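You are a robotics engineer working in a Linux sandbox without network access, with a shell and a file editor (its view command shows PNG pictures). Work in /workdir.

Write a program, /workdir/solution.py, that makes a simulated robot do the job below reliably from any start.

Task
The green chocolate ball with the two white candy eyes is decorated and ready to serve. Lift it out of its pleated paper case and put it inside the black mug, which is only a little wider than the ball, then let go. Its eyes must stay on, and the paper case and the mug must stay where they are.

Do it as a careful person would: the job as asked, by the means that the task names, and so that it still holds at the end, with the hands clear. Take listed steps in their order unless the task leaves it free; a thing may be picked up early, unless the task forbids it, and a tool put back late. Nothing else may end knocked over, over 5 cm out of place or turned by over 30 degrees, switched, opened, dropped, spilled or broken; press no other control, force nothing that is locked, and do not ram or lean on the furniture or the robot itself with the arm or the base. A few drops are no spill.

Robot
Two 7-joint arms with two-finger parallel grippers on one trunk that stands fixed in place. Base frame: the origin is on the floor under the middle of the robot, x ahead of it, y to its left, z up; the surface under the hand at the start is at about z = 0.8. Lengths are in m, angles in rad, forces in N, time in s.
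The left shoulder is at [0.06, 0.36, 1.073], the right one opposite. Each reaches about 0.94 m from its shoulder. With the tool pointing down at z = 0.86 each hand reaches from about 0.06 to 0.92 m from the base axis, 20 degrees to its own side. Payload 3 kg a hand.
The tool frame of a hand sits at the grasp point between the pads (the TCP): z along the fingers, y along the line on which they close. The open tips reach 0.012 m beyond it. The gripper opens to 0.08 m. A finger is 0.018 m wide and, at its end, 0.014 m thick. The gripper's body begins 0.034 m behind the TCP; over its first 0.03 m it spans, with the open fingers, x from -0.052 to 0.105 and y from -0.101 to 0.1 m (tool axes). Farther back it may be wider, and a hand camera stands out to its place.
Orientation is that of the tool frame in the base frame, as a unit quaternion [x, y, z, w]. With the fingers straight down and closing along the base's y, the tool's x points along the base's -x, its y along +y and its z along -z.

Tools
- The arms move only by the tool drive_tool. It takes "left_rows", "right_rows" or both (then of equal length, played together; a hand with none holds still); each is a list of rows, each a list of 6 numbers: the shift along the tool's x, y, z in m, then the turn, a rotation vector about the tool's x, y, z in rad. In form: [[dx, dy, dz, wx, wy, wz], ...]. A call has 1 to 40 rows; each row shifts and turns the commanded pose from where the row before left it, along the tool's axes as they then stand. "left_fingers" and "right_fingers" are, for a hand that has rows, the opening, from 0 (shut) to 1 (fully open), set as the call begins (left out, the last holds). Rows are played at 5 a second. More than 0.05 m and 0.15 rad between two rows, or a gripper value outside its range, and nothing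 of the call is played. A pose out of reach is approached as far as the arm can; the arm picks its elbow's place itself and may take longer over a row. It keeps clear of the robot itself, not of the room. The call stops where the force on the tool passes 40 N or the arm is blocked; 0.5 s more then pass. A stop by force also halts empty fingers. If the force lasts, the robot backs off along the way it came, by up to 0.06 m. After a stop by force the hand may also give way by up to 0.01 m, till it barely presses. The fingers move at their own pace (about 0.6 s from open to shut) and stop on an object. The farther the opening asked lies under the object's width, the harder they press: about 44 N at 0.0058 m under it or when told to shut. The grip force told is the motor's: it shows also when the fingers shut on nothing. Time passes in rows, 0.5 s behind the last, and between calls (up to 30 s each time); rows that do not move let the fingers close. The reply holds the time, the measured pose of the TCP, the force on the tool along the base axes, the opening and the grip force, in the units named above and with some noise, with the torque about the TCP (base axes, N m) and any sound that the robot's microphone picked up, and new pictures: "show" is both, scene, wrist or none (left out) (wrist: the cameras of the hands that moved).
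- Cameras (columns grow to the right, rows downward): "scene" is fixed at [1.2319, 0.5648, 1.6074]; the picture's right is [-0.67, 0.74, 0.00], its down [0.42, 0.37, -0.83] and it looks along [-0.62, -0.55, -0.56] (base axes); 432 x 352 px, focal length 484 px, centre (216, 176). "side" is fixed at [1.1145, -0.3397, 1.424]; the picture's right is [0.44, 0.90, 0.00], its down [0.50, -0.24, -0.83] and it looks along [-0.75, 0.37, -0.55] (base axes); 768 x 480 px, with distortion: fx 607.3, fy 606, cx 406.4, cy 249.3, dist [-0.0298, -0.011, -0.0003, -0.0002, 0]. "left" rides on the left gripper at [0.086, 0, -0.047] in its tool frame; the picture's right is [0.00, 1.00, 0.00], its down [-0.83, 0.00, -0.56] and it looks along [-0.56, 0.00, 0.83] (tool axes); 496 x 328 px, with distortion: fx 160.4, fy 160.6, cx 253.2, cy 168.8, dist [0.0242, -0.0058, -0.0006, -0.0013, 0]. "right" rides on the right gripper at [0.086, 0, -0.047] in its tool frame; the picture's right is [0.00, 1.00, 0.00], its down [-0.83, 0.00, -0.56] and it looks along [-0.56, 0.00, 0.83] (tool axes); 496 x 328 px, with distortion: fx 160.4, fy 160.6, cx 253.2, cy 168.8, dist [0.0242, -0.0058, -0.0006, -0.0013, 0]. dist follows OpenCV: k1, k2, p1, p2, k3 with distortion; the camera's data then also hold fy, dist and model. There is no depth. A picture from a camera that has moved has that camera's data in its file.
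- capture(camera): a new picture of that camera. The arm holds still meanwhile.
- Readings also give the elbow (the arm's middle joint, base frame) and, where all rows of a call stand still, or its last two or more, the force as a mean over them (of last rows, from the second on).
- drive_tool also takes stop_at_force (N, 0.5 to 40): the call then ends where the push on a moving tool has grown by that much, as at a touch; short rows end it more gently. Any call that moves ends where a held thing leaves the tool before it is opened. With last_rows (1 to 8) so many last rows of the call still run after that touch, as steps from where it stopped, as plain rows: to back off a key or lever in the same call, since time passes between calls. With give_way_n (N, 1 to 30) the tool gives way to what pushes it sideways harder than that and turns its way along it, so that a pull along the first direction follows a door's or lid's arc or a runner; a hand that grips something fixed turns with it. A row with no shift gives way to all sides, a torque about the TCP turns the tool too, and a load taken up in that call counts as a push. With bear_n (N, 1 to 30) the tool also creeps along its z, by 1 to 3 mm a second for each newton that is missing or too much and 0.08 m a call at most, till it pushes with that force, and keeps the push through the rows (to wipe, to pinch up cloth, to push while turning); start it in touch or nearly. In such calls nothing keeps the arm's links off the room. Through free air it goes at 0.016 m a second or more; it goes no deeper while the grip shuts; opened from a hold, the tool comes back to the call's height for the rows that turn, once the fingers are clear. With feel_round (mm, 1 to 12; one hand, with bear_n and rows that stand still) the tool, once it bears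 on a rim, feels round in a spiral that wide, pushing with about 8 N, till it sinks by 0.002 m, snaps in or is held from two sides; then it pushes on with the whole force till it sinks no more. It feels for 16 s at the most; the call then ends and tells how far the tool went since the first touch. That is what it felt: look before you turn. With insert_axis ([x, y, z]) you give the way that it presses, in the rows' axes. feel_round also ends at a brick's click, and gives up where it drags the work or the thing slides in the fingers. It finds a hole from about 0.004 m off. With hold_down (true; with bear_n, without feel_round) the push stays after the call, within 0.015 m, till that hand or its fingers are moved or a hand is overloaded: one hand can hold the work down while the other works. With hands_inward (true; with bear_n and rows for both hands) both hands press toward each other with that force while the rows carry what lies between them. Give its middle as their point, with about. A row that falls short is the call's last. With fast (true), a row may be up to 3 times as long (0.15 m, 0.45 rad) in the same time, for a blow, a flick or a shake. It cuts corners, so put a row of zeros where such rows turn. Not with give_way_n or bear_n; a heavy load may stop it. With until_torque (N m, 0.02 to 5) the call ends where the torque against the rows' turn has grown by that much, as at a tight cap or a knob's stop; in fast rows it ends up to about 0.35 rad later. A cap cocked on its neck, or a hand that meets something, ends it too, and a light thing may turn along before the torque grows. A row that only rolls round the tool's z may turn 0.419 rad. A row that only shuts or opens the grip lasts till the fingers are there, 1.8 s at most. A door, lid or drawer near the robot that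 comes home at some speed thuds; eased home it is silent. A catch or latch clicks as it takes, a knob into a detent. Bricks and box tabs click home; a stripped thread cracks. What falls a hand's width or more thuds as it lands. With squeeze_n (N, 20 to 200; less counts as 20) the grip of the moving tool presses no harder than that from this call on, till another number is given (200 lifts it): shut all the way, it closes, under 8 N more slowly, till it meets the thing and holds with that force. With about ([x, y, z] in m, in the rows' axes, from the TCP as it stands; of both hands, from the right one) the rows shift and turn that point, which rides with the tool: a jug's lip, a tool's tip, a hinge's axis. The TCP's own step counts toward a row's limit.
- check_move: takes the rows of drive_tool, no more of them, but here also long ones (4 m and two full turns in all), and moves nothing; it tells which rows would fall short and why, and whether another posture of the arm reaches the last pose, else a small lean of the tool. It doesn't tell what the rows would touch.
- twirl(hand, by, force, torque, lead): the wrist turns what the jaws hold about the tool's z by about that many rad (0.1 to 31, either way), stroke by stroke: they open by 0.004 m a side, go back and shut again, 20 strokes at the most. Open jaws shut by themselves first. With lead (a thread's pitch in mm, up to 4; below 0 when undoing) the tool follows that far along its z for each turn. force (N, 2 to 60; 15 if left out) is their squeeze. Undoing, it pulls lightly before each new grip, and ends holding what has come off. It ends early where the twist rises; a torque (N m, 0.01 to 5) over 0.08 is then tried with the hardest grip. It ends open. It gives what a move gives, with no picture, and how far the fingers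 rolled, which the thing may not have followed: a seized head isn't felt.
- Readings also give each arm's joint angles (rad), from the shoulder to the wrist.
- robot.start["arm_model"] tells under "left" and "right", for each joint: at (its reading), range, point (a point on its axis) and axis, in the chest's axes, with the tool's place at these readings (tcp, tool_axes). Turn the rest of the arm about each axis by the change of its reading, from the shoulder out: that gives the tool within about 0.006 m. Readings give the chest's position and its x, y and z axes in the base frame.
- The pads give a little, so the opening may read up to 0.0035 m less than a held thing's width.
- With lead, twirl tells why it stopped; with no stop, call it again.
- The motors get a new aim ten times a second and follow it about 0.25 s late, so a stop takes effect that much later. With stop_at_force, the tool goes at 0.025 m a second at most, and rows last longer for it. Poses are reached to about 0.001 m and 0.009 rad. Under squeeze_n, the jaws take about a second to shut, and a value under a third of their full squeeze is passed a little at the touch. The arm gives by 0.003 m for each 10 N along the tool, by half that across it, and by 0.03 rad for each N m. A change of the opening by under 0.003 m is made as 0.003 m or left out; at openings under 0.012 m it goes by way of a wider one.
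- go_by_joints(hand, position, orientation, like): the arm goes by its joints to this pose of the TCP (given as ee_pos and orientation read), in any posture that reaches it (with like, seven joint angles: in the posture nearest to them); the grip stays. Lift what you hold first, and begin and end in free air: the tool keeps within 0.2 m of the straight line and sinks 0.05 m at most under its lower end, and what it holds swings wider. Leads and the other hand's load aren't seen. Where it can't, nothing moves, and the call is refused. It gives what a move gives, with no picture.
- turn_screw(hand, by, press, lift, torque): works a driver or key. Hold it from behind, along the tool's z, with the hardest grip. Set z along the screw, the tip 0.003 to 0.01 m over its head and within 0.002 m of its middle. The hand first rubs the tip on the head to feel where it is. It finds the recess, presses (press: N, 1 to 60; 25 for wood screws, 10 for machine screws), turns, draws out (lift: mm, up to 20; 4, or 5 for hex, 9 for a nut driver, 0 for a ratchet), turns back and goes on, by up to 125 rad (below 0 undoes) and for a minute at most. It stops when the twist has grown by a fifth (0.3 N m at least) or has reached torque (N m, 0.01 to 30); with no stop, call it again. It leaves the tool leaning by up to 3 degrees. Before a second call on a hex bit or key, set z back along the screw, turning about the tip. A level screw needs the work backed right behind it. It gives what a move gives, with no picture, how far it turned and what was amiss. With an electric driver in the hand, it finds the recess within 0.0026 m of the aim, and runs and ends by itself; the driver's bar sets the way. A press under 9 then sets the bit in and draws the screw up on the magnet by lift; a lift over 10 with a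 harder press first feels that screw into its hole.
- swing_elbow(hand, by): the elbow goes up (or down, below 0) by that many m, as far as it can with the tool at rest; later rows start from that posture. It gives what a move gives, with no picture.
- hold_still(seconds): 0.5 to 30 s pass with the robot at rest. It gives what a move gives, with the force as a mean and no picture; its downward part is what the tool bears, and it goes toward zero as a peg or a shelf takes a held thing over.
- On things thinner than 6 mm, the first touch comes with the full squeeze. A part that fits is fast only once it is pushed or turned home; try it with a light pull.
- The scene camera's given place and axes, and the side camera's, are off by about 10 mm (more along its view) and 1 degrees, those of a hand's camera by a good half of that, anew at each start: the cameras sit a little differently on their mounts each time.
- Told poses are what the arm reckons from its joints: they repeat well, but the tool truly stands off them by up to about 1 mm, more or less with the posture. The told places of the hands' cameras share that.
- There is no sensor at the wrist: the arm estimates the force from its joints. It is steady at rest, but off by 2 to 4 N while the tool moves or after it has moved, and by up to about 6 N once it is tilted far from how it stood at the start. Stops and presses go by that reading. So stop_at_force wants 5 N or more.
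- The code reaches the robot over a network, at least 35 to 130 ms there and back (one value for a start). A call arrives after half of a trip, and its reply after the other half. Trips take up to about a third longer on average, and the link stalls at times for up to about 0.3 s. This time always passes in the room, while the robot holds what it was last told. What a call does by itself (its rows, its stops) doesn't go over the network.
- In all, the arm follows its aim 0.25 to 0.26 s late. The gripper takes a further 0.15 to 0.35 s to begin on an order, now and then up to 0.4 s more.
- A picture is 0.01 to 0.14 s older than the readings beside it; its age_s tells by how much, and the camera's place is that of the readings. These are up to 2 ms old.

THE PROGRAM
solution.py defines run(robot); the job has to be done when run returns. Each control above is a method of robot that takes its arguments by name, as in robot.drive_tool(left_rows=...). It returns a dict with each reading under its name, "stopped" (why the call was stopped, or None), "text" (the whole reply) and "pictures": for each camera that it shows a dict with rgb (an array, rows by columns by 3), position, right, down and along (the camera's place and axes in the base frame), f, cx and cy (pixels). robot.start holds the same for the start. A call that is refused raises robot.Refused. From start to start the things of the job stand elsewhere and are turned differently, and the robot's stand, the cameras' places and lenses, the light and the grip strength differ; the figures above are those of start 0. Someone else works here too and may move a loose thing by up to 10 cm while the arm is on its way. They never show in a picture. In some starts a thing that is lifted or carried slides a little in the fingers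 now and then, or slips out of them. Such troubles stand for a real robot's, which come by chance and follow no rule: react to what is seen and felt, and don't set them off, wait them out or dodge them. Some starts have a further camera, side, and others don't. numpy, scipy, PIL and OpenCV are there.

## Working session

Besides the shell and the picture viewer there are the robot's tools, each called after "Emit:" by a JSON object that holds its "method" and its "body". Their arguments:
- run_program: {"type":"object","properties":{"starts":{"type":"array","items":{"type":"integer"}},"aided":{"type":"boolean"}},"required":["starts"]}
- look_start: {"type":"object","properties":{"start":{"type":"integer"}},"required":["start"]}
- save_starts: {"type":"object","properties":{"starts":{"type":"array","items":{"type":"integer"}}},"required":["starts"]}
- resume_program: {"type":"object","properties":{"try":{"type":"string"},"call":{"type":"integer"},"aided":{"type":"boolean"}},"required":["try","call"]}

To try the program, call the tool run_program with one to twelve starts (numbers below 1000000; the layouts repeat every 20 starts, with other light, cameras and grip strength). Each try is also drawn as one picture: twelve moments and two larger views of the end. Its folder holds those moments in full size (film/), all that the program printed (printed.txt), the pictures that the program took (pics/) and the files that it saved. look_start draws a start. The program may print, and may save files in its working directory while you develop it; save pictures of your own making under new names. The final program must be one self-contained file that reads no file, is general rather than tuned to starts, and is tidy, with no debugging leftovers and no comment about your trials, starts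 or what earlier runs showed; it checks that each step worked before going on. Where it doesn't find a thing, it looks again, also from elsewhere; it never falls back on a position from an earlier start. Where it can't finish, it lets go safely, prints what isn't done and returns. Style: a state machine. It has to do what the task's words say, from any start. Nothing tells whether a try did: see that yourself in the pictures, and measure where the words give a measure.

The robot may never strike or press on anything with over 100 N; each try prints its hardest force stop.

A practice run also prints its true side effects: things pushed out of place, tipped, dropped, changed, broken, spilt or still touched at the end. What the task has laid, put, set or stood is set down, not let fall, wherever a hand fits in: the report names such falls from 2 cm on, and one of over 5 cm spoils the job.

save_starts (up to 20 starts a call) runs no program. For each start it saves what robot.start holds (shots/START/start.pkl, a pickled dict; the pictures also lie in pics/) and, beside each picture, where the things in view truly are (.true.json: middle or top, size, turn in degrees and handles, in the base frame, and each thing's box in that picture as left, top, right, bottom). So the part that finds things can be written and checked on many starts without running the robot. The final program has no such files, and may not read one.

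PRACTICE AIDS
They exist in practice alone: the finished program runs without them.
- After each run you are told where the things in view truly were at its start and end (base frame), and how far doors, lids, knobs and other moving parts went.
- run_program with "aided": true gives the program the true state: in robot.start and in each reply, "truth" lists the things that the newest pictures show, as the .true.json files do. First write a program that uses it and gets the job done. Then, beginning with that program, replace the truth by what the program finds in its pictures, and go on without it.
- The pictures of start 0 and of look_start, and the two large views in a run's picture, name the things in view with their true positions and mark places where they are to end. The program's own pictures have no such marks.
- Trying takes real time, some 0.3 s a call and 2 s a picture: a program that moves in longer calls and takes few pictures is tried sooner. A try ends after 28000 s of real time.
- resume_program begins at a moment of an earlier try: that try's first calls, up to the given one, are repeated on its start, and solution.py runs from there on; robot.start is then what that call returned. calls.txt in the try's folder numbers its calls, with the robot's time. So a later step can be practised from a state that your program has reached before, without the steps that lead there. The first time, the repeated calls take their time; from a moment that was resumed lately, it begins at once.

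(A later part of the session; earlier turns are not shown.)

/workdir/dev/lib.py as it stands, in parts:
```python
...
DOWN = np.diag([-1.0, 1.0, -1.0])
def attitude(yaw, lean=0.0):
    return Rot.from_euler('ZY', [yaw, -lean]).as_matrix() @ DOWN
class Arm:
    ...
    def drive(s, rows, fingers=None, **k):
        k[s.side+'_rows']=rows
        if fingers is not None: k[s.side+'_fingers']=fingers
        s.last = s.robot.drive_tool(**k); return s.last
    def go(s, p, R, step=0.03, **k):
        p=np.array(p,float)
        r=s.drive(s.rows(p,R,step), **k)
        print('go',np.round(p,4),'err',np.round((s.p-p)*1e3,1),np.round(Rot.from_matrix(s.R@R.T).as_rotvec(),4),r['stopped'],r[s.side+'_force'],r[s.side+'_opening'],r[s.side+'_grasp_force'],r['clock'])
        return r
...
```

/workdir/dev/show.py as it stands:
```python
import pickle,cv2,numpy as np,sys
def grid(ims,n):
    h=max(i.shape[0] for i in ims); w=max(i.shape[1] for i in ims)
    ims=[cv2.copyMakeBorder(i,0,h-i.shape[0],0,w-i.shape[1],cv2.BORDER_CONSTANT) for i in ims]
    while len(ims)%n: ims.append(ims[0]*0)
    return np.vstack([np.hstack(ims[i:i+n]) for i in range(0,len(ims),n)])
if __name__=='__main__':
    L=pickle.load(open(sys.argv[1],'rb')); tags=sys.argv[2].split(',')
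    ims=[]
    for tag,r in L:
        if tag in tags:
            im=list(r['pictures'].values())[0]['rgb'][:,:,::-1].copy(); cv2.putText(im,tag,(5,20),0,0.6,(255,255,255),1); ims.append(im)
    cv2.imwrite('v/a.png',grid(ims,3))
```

View /workdir/v/a.png

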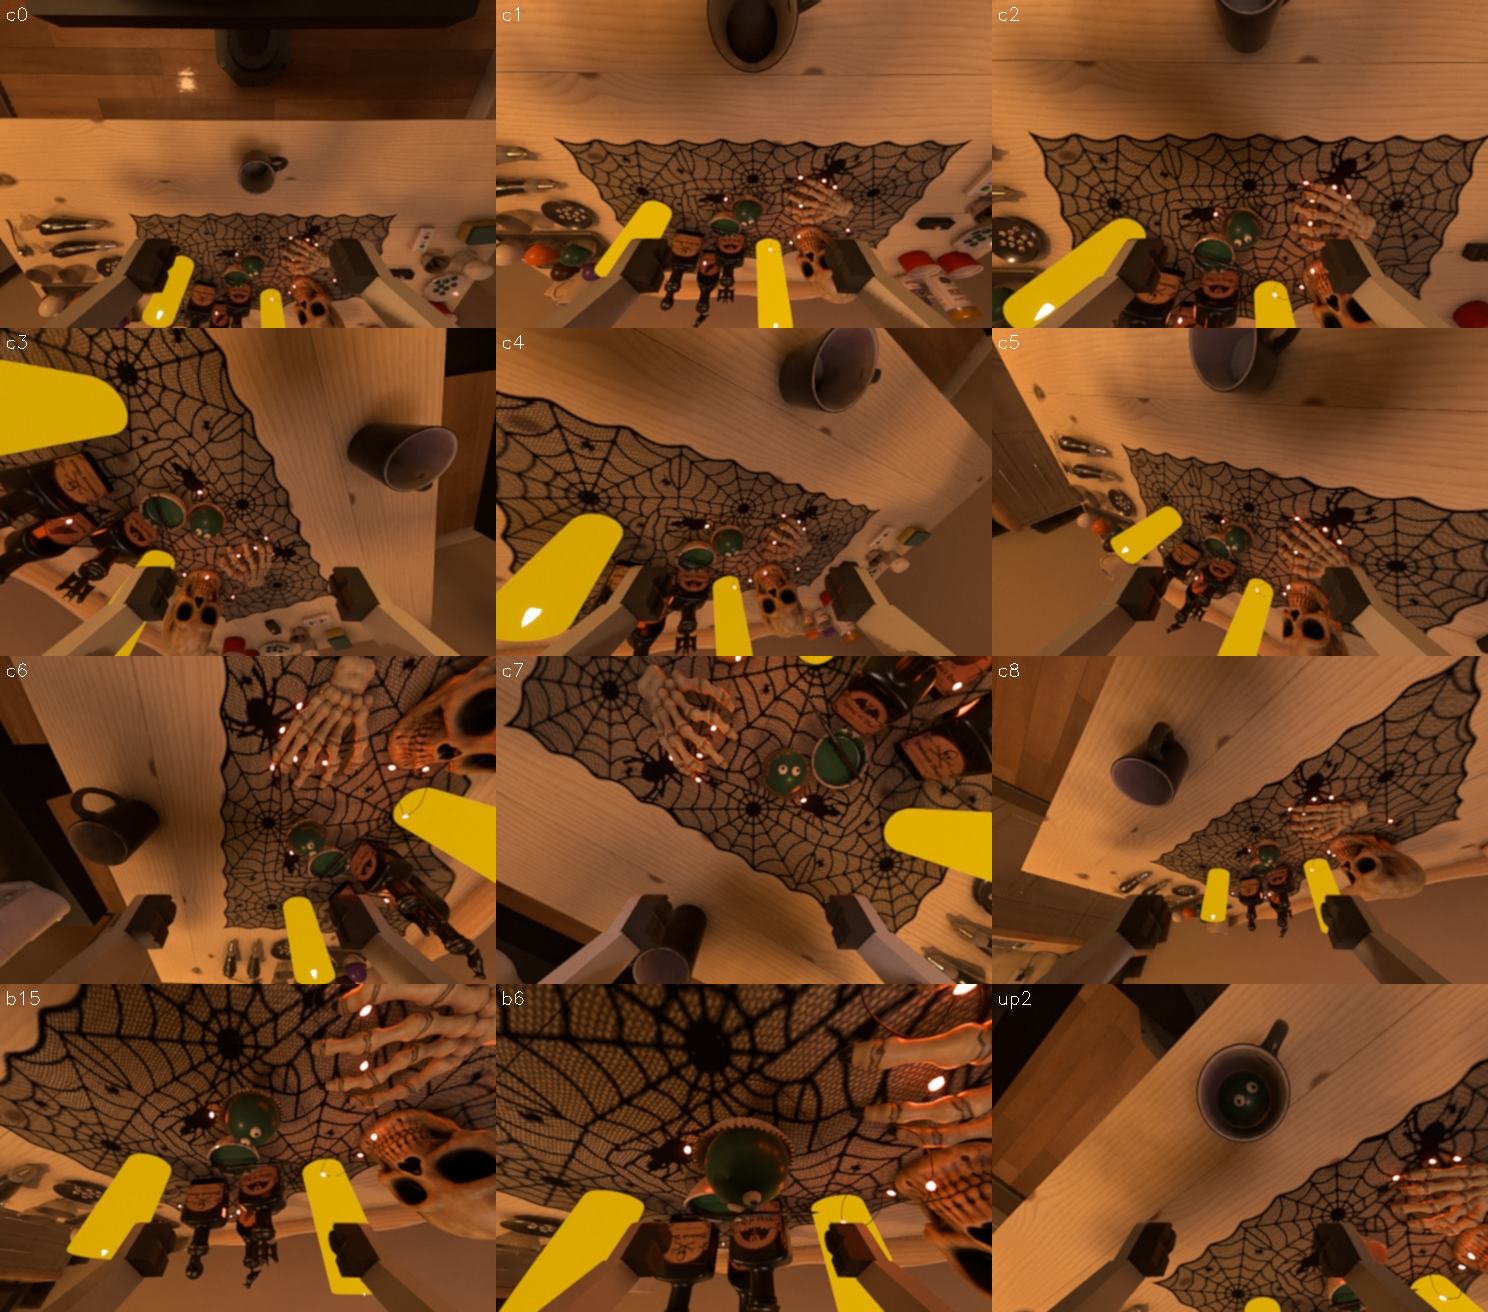

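```bash
cd /workdir; cat > dev/vis.py <<'E'
import cv2
import numpy as np
from scipy.optimize import least_squares
from scipy.spatial.transform import Rotation as Rot


class View:
    """One picture with its camera model; `mount` corrects the told pose in camera axes."""

    def __init__(self, picture, mount=np.zeros(6)):
        self.picture = picture
        self.rgb = picture["rgb"].astype(np.float32)
        self.height, self.width = self.rgb.shape[:2]
        self.focal = np.array([picture["f"], picture.get("fy", picture["f"])])
        self.centre = np.array([picture["cx"], picture["cy"]])
        self.dist = np.array(picture.get("dist", np.zeros(5)), float)
        told = np.column_stack([picture[k] for k in ("right", "down", "along")])
        self.told_axes = Rot.from_matrix(told).as_matrix()
        self.told_place = np.array(picture["position"], float)
        self.set_mount(mount)

    def set_mount(self, mount):
        self.place = self.told_place + self.told_axes @ mount[:3]
        self.axes = self.told_axes @ Rot.from_rotvec(mount[3:]).as_matrix()

    def _distort(self, xy):
        k1, k2, p1, p2, k3 = self.dist
        x, y = xy[..., 0], xy[..., 1]
        r2 = np.minimum(x * x + y * y, 4.5)
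        gain = 1 + r2 * (k1 + r2 * (k2 + r2 * k3))
        return np.stack([x * gain + 2 * p1 * x * y + p2 * (r2 + 2 * x * x),
                         y * gain + p1 * (r2 + 2 * y * y) + 2 * p2 * x * y], -1)

    def project(self, points):
        local = (np.asarray(points) - self.place) @ self.axes
        xy = np.clip(local[..., :2] / np.maximum(local[..., 2:], 1e-4), -4, 4)
        return self._distort(xy) * self.focal + self.centre

    def local_rays(self, pixels):
        seen = (np.asarray(pixels, float) - self.centre) / self.focal
        xy = seen.copy()
        for _ in range(8):
            xy += seen - self._distort(xy)
        rays = np.concatenate([xy, np.ones_like(xy[..., :1])], -1)
        return rays / np.linalg.norm(rays, axis=-1, keepdims=True)

    def on_level(self, pixels, z):
        rays = self.local_rays(pixels) @ self.axes.T
        return self.place + rays * (z - self.place[2]) / np.minimum(rays[..., 2:], -1e-3)

    def shows(self, pixels, margin=2):
        return ((pixels[..., 0] >= margin) & (pixels[..., 0] <= self.width - 1 - margin)
                & (pixels[..., 1] >= margin) & (pixels[..., 1] <= self.height - 1 - margin))

    def sample(self, image, pixels):
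        flat = pixels.reshape(-1, pixels.shape[-2], 2).astype(np.float32)
        values = cv2.remap(image, flat, None, cv2.INTER_LINEAR, borderMode=cv2.BORDER_REPLICATE)
        return values.reshape(pixels.shape[:-1] + image.shape[2:])


def blur(image, sigma):
    return cv2.GaussianBlur(image, (0, 0), sigma)


def level_grid(middle, half, cell, z):
    steps = np.arange(-half, half + cell / 2, cell)
    x, y = np.meshgrid(middle[0] + steps, middle[1] + steps)
    return np.stack([x, y, np.full_like(x, z)], -1)


def top_view(view, grid):
    pixels = view.project(grid)
    flat = view.sample(np.log(view.rgb.sum(2) + 40), pixels)
    offset = grid - view.place
    steep = -offset[..., 2] > 0.5 * np.linalg.norm(offset, axis=-1)
    return blur(flat, 0.8) - blur(flat, 5), view.shows(pixels) & steep


def peak_offset(before, at, after):
    return 0.5 * (before - after) / min(before - 2 * at + after, -1e-9)


def match_table(views, middle, z, search, cell=0.0015, half=13):
    grid = level_grid(middle, 0.3, cell, z)
    tops = [top_view(view, grid) for view in views]
    reach = half + search
    usable = [cv2.erode(valid.astype(np.uint8), np.ones((2 * half + 9,) * 2), borderValue=0)
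              for _, valid in tops]
    pairs = []
    for a in range(len(views)):
        mask = usable[a].copy()
        mask[:reach] = mask[-reach:] = 0
        mask[:, :reach] = mask[:, -reach:] = 0
        corners = cv2.goodFeaturesToTrack(tops[a][0], 150, 0.03, 10, mask=mask, blockSize=11)
        if corners is None:
            continue
        for b in range(a + 1, len(views)):
            first, second = [], []
            for u, v in corners[:, 0].astype(int):
                if not usable[b][v, u]:
                    continue
                score = cv2.matchTemplate(
                    tops[b][0][v - reach:v + reach + 1, u - reach:u + reach + 1],
                    tops[a][0][v - half:v + half + 1, u - half:u + half + 1], cv2.TM_CCOEFF_NORMED)
                _, best, _, (i, j) = cv2.minMaxLoc(score)
                if best < 0.75 or not (0 < i < 2 * search and 0 < j < 2 * search):
                    continue
                shift = [i - search + peak_offset(*score[j, i - 1:i + 2]),
                         j - search + peak_offset(*score[j - 1:j + 2, i]), 0]
                first.append(grid[v, u])
                second.append(grid[v, u] + cell * np.array(shift))
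            if len(first) >= 8:
                pairs.append((a, views[a].local_rays(views[a].project(first)),
                              b, views[b].local_rays(views[b].project(second))))
    return pairs


def calibrate(views, middle, table_z=0.8, slop=(0.0004, 0.0008)):
    n = len(views)
    prior = np.r_[[0.006] * 3, [0.012] * 3, 0.02, np.tile([slop[0]] * 3 + [slop[1]] * 3, n)]
    x = np.zeros(len(prior))

    def apply(x):
        for i, view in enumerate(views):
            view.set_mount(x[:6] + x[7 + 6 * i:13 + 6 * i])

    def spot(i, rays, z):
        rays = rays @ views[i].axes.T
        return views[i].place[:2] + rays[:, :2] * (z - views[i].place[2]) / rays[:, 2:]

    def gaps(x):
        apply(x)
        z = table_z + x[6]
        return np.concatenate([spot(a, ra, z) - spot(b, rb, z) for a, ra, b, rb in pairs])

    for search, scale in ((20, 0.002), (5, 0.0005), (4, 0.0004)):
        apply(x)
        pairs = match_table(views, middle, table_z + x[6], search)
        if len(pairs) < n:
            return None
        for _ in range(3):
            miss = np.linalg.norm(gaps(x), axis=1, keepdims=True)
            weight = 1 / 0.001 / np.sqrt(1 + (miss / max(scale, np.median(miss))) ** 2) ** 2
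            x = least_squares(lambda x: np.r_[(gaps(x) * weight).ravel(), x / prior], x, x_scale=prior, max_nfev=4).x
    miss = np.linalg.norm(gaps(x), axis=1)
    for view in views:
        view.set_mount(x[:6])
    return x[:6], table_z + x[6], np.median(miss), len(miss), x[7:].reshape(-1,6)
E
cat > dev/t1.py <<'E'
import sys,pickle,time; sys.path.insert(0,'dev')
from vis import *
np.set_printoptions(precision=2,suppress=True,linewidth=200)
for s in [19,6,9]:
    L=dict(pickle.load(open(f'runs/004_start{s}/log.pkl','rb')))
    b=np.array([t for t in L['b6']['truth'] if t['name'].startswith('choc')][0]['centre'])
    for sub in ['12345678','1357','2357','23567','14567','123456']:
        views=[View(L['c'+i]['pictures']['left']) for i in sub]
        t=time.time(); m,z,e,n,sl=calibrate(views,b+[-0.05,0,0])
        print(s,sub,m*1e3,round(z,4),round(e*1e3,2),n,round(time.time()-t,1),sl.std(0)*1e3)
E
python3 dev/t1.py
```

```text
19 12345678 [ 1.26 -1.07 12.99 -8.29 -2.22 -0.56] 0.7999 0.2 2839 3.8 [0.15 0.16 0.23 0.23 0.25 0.45]
19 1357 [ 1.39 -1.24 10.4  -7.92 -2.49 -0.28] 0.7991 0.2 637 0.8 [0.06 0.13 0.24 0.2  0.21 0.26]
19 2357 [ 1.45 -0.93  9.88 -7.58 -2.71  0.39] 0.7994 0.18 632 0.8 [0.13 0.14 0.2  0.22 0.28 0.27]
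19 23567 [ 1.4  -1.04 10.12 -7.98 -2.69  0.2 ] 0.7996 0.19 1014 1.3 [0.14 0.12 0.24 0.19 0.25 0.26]
19 14567 [ 1.41 -1.4  10.68 -8.29 -2.53 -0.18] 0.7992 0.2 1053 1.2 [0.07 0.07 0.25 0.17 0.13 0.28]
19 123456 [ 1.17 -1.15 10.39 -8.54 -1.72 -0.68] 0.7996 0.21 1688 1.8 [0.14 0.16 0.23 0.18 0.16 0.33]
6 12345678 [-4.9  -4.07  0.99 -6.77  0.02 -8.52] 0.8009 0.23 2786 3.3 [0.17 0.28 0.18 0.51 0.37 0.5 ]
6 1357 [-4.71 -3.58 -0.63 -6.67 -0.9  -7.01] 0.8017 0.21 639 0.8 [0.1  0.15 0.09 0.24 0.23 0.3 ]
6 2357 [-4.78 -3.94  1.1  -6.38 -0.49 -6.71] 0.8008 0.18 631 0.8 [0.14 0.3  0.17 0.5  0.19 0.39]
6 23567 [-4.71 -4.04  1.53 -6.65 -0.45 -7.18] 0.8007 0.2 1010 1.3 [0.16 0.27 0.16 0.45 0.19 0.36]
6 14567 [-4.87 -3.75 -1.03 -6.8  -0.55 -8.05] 0.8015 0.21 1043 1.3 [0.09 0.28 0.11 0.42 0.16 0.45]
6 123456 [-4.99 -4.11  1.14 -6.81  0.2  -8.22] 0.801 0.23 1641 1.8 [0.13 0.31 0.19 0.5  0.2  0.49]
9 12345678 [-2.37 -9.13 -8.64 -0.53  1.72  3.45] 0.799 0.27 2839 3.7 [0.22 0.27 0.36 0.59 0.8  1.01]
9 1357 [-1.58 -8.98 -6.71  0.42 -1.01  5.8 ] 0.798 0.25 650 0.8 [0.17 0.28 0.32 0.48 0.36 0.82]
9 2357 [-1.94 -8.72 -1.18  0.79  0.54  4.37] 0.7974 0.24 632 0.8 [0.24 0.1  0.29 0.06 0.41 0.74]
9 23567 [-2.   -8.93 -2.14  0.38  0.69  4.98] 0.798 0.26 1011 1.2 [0.22 0.29 0.29 0.21 0.57 0.89]
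9 14567 [-2.14 -9.24 -5.96 -0.6   0.67  4.18] 0.7988 0.26 1056 1.3 [0.2  0.3  0.18 0.54 0.66 0.85]
9 123456 [-3.01 -9.5  -3.48 -0.56  3.35  3.3 ] 0.7985 0.24 1654 2.0 [0.25 0.21 0.29 0.62 0.61 0.73]
```

```bash
cd /workdir; cat > dev/t1.py <<'E'
import sys,pickle,time; sys.path.insert(0,'dev')
from vis import *
from show import grid
np.set_printoptions(precision=2,suppress=True,linewidth=200)
ims=[]
for s in [19,6,9]:
    L=dict(pickle.load(open(f'runs/004_start{s}/log.pkl','rb')))
    b=np.array([t for t in L['b6']['truth'] if t['name'].startswith('choc')][0]['centre'])
    L['ca']=L['b15']; L['cb']=L['b6']
    for sub in ['0357a','057a','035a','0357ab','1357ab','012345678ab']:
        views=[View(L['c'+i]['pictures']['left']) for i in sub]
        t=time.time(); m,z,e,n,sl=calibrate(views,b+[-0.05,0,0])
        print(s,sub,m*1e3,round(z,4),round(e*1e3,2),n,round(time.time()-t,1),sl.std(0)*1e3)
    pickle.dump(m,open(f'runs/004_start{s}/mount.pkl','wb'))
    for tag in ['c7','b15','b6','b0','over2']:
        r=L[tag]; v=View(r['pictures']['left'],m)
        b=np.array([t for t in r['truth'] if t['name'].startswith('choc')][0]['centre'])
        d=b-v.place; D=np.linalg.norm(d); d/=D; u=np.cross(d,[0,1,0]); u/=np.linalg.norm(u); w=np.cross(d,u)
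        a=np.linspace(0,6.28,40)[:,None]; ang=np.arcsin(0.032/D)
        px=v.project(v.place+d*np.cos(ang)+np.sin(ang)*(u*np.cos(a)+w*np.sin(a)))
        c=px.mean(0); h=np.ptp(px[:,0])*0.8; k=180/h
        M=np.array([[k,0,180-k*c[0]],[0,k,180-k*c[1]]])
        im=cv2.warpAffine(np.clip((v.rgb[:,:,::-1]/255)**0.6*330,0,255).astype(np.uint8),M,(360,360),flags=cv2.INTER_CUBIC)
        for p in px@M[:,:2].T+M[:,2]: cv2.circle(im,tuple(np.round(p).astype(int)),1,(255,255,0),-1)
        ims.append(im)
cv2.imwrite('v/a.png',grid(ims,5))
E
python3 dev/t1.py
```

```text
19 0357a [ 1.16 -1.52 15.79 -8.12 -1.26 -2.51] 0.7983 0.26 832 1.2 [0.07 0.08 0.18 0.1  0.32 0.2 ]
19 057a [ 1.16 -1.61 15.88 -8.36 -1.37 -3.18] 0.7984 0.26 477 0.7 [0.07 0.08 0.19 0.09 0.25 0.19]
19 035a [ 1.03 -1.66 15.7  -8.41 -0.31 -2.56] 0.7983 0.3 483 0.7 [0.05 0.1  0.09 0.15 0.1  0.08]
19 0357ab [ 1.07 -1.48 15.77 -8.3  -1.15 -2.86] 0.7987 0.25 914 1.5 [0.09 0.11 0.19 0.12 0.31 0.18]
19 1357ab [ 1.15 -1.38 15.84 -8.04 -1.69 -1.88] 0.7989 0.2 962 1.5 [0.07 0.13 0.21 0.19 0.28 0.21]
19 012345678ab [ 1.04 -1.22 15.35 -8.31 -1.37 -2.02] 0.7994 0.22 4404 7.7 [0.13 0.19 0.21 0.23 0.38 0.39]
6 0357a [-4.86 -3.63 -0.29 -6.17 -0.35 -8.46] 0.8014 0.28 911 1.1 [0.07 0.19 0.14 0.46 0.14 0.4 ]
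6 057a [-4.91 -3.63 -0.13 -6.31 -0.42 -9.01] 0.8014 0.29 532 0.7 [0.05 0.2  0.1  0.47 0.16 0.36]
6 035a [-4.7  -3.28 -0.48 -5.46 -0.39 -8.54] 0.8017 0.33 535 0.7 [0.05 0.24 0.09 0.46 0.09 0.32]
6 0357ab [-4.96 -3.6  -0.41 -6.27 -0.21 -8.71] 0.8017 0.27 1106 1.5 [0.08 0.18 0.15 0.42 0.16 0.4 ]
6 1357ab [-4.98 -3.52 -0.7  -6.63 -0.33 -7.97] 0.802 0.2 1138 1.5 [0.1  0.15 0.11 0.27 0.22 0.36]
6 012345678ab [-4.9  -4.    0.19 -6.57 -0.09 -8.7 ] 0.801 0.25 4623 7.6 [0.16 0.24 0.17 0.51 0.35 0.59]
9 0357a [ -2.24  -9.33 -11.96  -0.53   1.17   2.64] 0.7979 0.32 962 1.1 [0.26 0.18 0.35 0.23 0.73 0.73]
9 057a [ -1.63 -10.4   -9.67  -1.86   0.69   1.78] 0.7956 0.33 554 0.7 [0.08 0.17 0.14 0.3  0.43 0.52]
9 035a [ -3.2  -10.74 -11.31  -0.88   3.56   2.15] 0.7963 0.33 567 0.7 [0.05 0.11 0.24 0.15 0.37 0.29]
9 0357ab [ -2.62  -9.24 -11.97  -0.9    1.76   1.7 ] 0.799 0.3 1234 1.5 [0.33 0.34 0.43 0.4  0.72 0.68]
9 1357ab [ -2.33  -9.05 -11.55  -0.09   0.38   4.17] 0.7991 0.23 1242 1.5 [0.32 0.36 0.38 0.51 0.46 0.74]
9 012345678ab [ -2.64  -9.   -12.5   -0.69   2.47   2.35] 0.7997 0.26 4926 8.4 [0.32 0.28 0.41 0.67 0.88 0.88]
```

View /workdir/v/a.png

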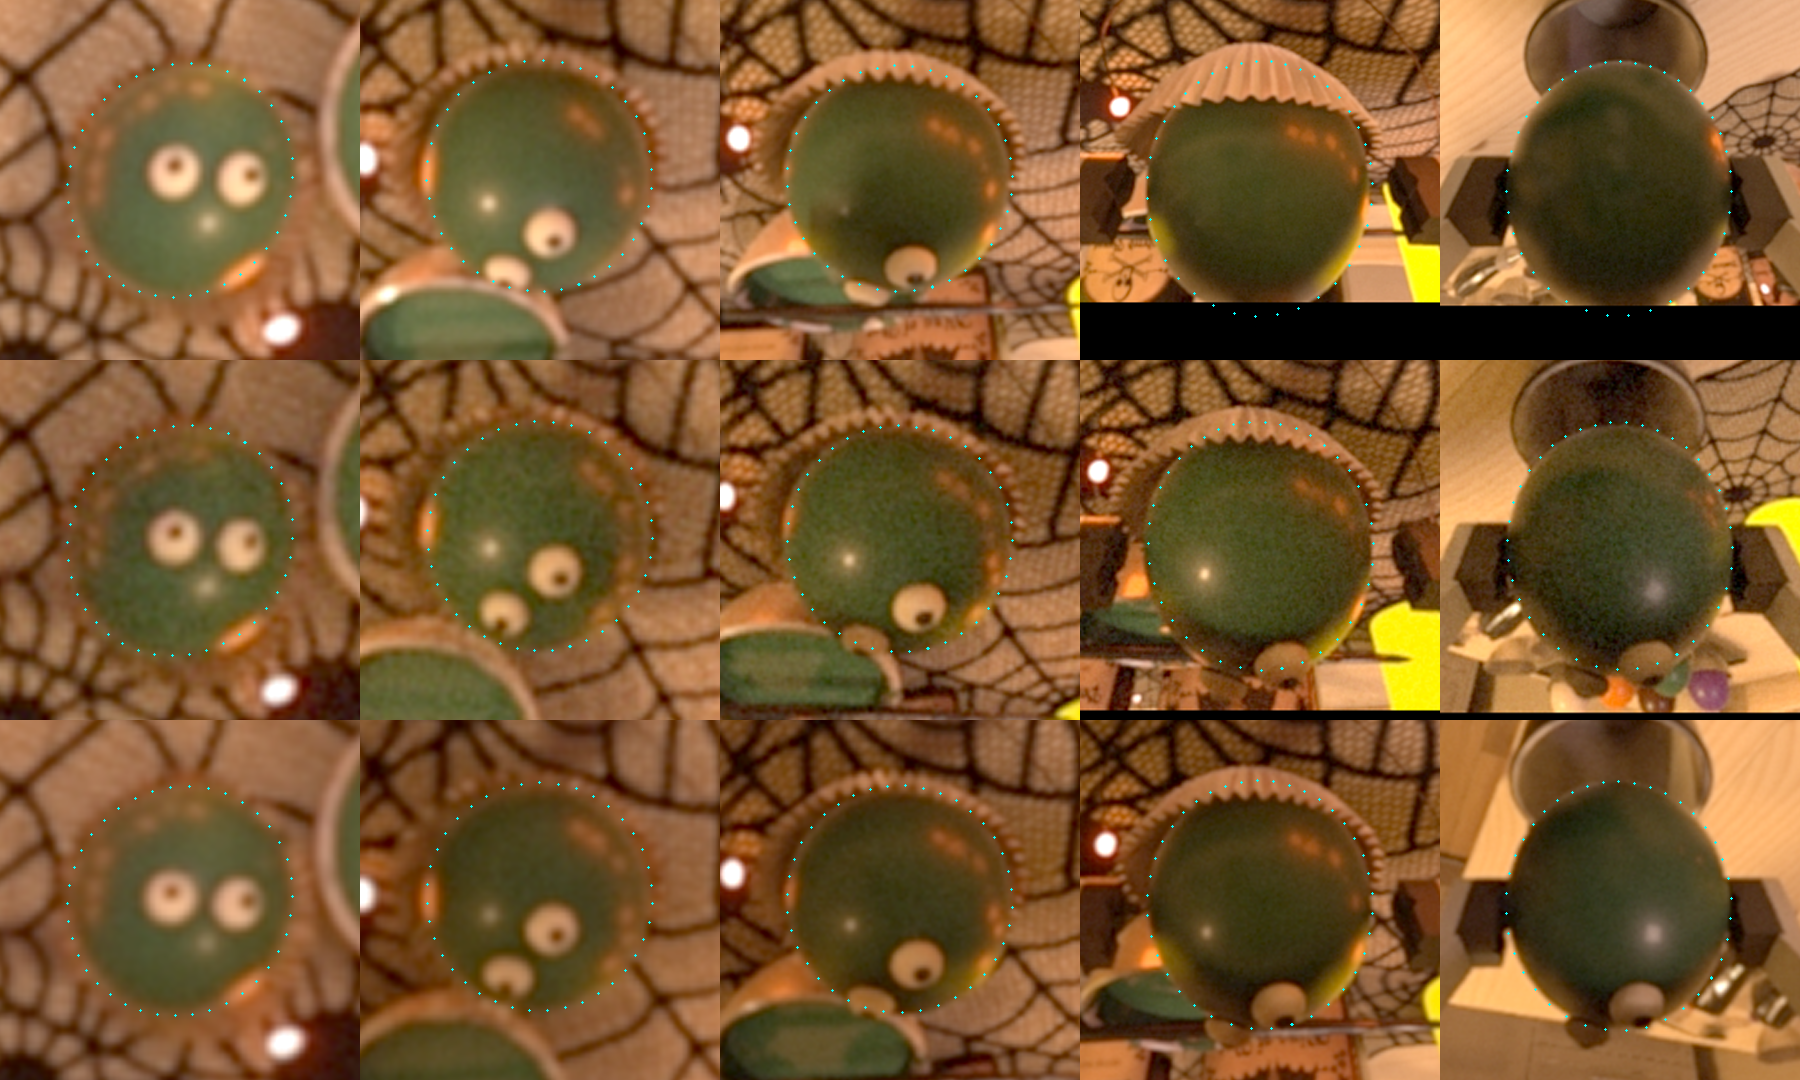

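```bash
cd /workdir; cat > dev/e3.py <<'E'
import builtins
LOG=open('log.txt','w')
def print(*a): builtins.print(*a,file=LOG,flush=True)
CAM=np.array([0.086,0,-0.047]); ALONG=np.array([-0.563,0,0.827])
def att(yaw,lean=0,roll=0): return Rot.from_euler('ZYX',[yaw,-lean,roll]).as_matrix()@DOWN
def reach_att(p):
    d=p[:2]-[0.06,0.36]; yaw=np.arctan2(d[1],d[0]); r=np.hypot(*d)
    for a in np.arange(0,0.6,0.02):
        h=p[2]+0.207*np.cos(a)-0.088*np.sin(a)-1.073
        if np.hypot(r-0.088*np.cos(a)-0.207*np.sin(a),h)<0.705: break
    return yaw,a
def run(robot):
    K={}
    def upd(r):
        for t in r['truth']: K[t['name']]=t
    def ball(): return np.array(K['chocolate bomb with eyes']['centre'])
    def mug():
        m=K['mug']; a=np.radians(m['yaw']); mc=np.array(m['centre'])-0.019*np.array([np.cos(a),np.sin(a),0]); mc[2]=0.895; return mc
    upd(robot.start)
    dz=[-0.008,-0.005,-0.002,0.0,0.004,0.008][int(round(robot.start['left_ee_pos'][0]*1e4))%6]; print('DZ',dz)
    L=Arm(robot,'left'); Rr=Arm(robot,'right')
    def shot(tag,cam=None):
        r=L.shot(tag,cam); upd(r); print('  ',tag,'ball',ball(),'rel',np.round(L.R.T@(ball()-L.p)*1e3),'mug',np.round(mug(),3),'case',K.get('paper case of the bomb with eyes',{}).get('centre')); return r
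    Rr.go([0.35,-0.55,1.2],attitude(0)); L.last=Rr.last
    L.go([0.42,0.0,1.17],att(0,-0.08),step=0.04); shot('c0'); shot('scene','scene')
    b=ball(); 
    for i,(yaw,lean,roll,back,h) in enumerate([(1.0,0.1,0,0.12,0.34),(0,-0.1,-0.4,0.10,0.30),(-1.4,0.1,0,0.10,0.32),(-2.8,-0.4,0,0.05,0.30)]):
        tgt=b+[-back,0,-0.033]
        R=att(yaw,lean,roll); a=R@ALONG
        c=tgt-a*(h/-a[2])
        L.go(c-R@CAM,R,step=0.04); shot(f'c{i+1}')
    for k in range(3):
        b=ball(); yaw,a=reach_att(b+[0,0,0.012]); R=att(yaw,a); print('lean',yaw,a)
        L.go(b-R[:,2]*0.15,R); shot('b15')
        if np.linalg.norm(ball()-b)>0.003: continue
        L.go(b-R[:,2]*0.065,R); shot('b6')
        if np.linalg.norm(ball()-b)<0.003: break
    L.go(b-R[:,2]*0.012+[0,0,dz],R,step=0.01,stop_at_force=8); shot('b0')
    r=L.drive([[0]*6]*6,fingers=0.0,squeeze_n=20); shot('grip')
    r=L.go(L.p+[0,0,0.04],R,step=0.01); shot('lift')
    r=L.go(L.p+[0,0,0.07],R); shot('lift2')
    mc=mug(); yaw,a=reach_att(mc); R=att(yaw,a)
    if L.last['left_opening']>0.05: L.go(mc+[0,0,0.095],R); shot('over')
    mc=mug()
    if L.last['left_opening']>0.05: L.go(mc+[0,0,0.055],R); shot('over2')
    if L.last['left_opening']>0.05:
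        off=ball()-L.p; off[2]=0
        r=L.go(mug()-off+[0,0,0.010],R,step=0.01,stop_at_force=6,last_rows=1) if 0 else L.go(mug()-off+[0,0,0.0135],R,step=0.01,stop_at_force=6); shot('in')
        r=L.drive([[0]*6]*4,fingers=0.9); print(r['text'][-300:]); shot('rel')
    else:
        print('LOST',L.last['text']); shot('lost','scene'); L.last=robot.hold_still(seconds=2); shot('lost1','scene'); L.last=robot.hold_still(seconds=4); shot('lost2','scene')
    L.go(L.p+[0,0,0.1],L.R); shot('up')
    R2=att(yaw,0); r=L.go(mc+[0,0,0.15]-R2@CAM,R2); shot('up2')
    print('EYES',[(K[k]['centre'],K[k]['tilt']) for k in K if 'eye of' in k])
E
cat dev/lib.py dev/e3.py > solution.py; sed -i "s/r\['stopped'\],r/(r['stopped'] or '')[:170],r/" solution.py
```

```text
(no output)
```

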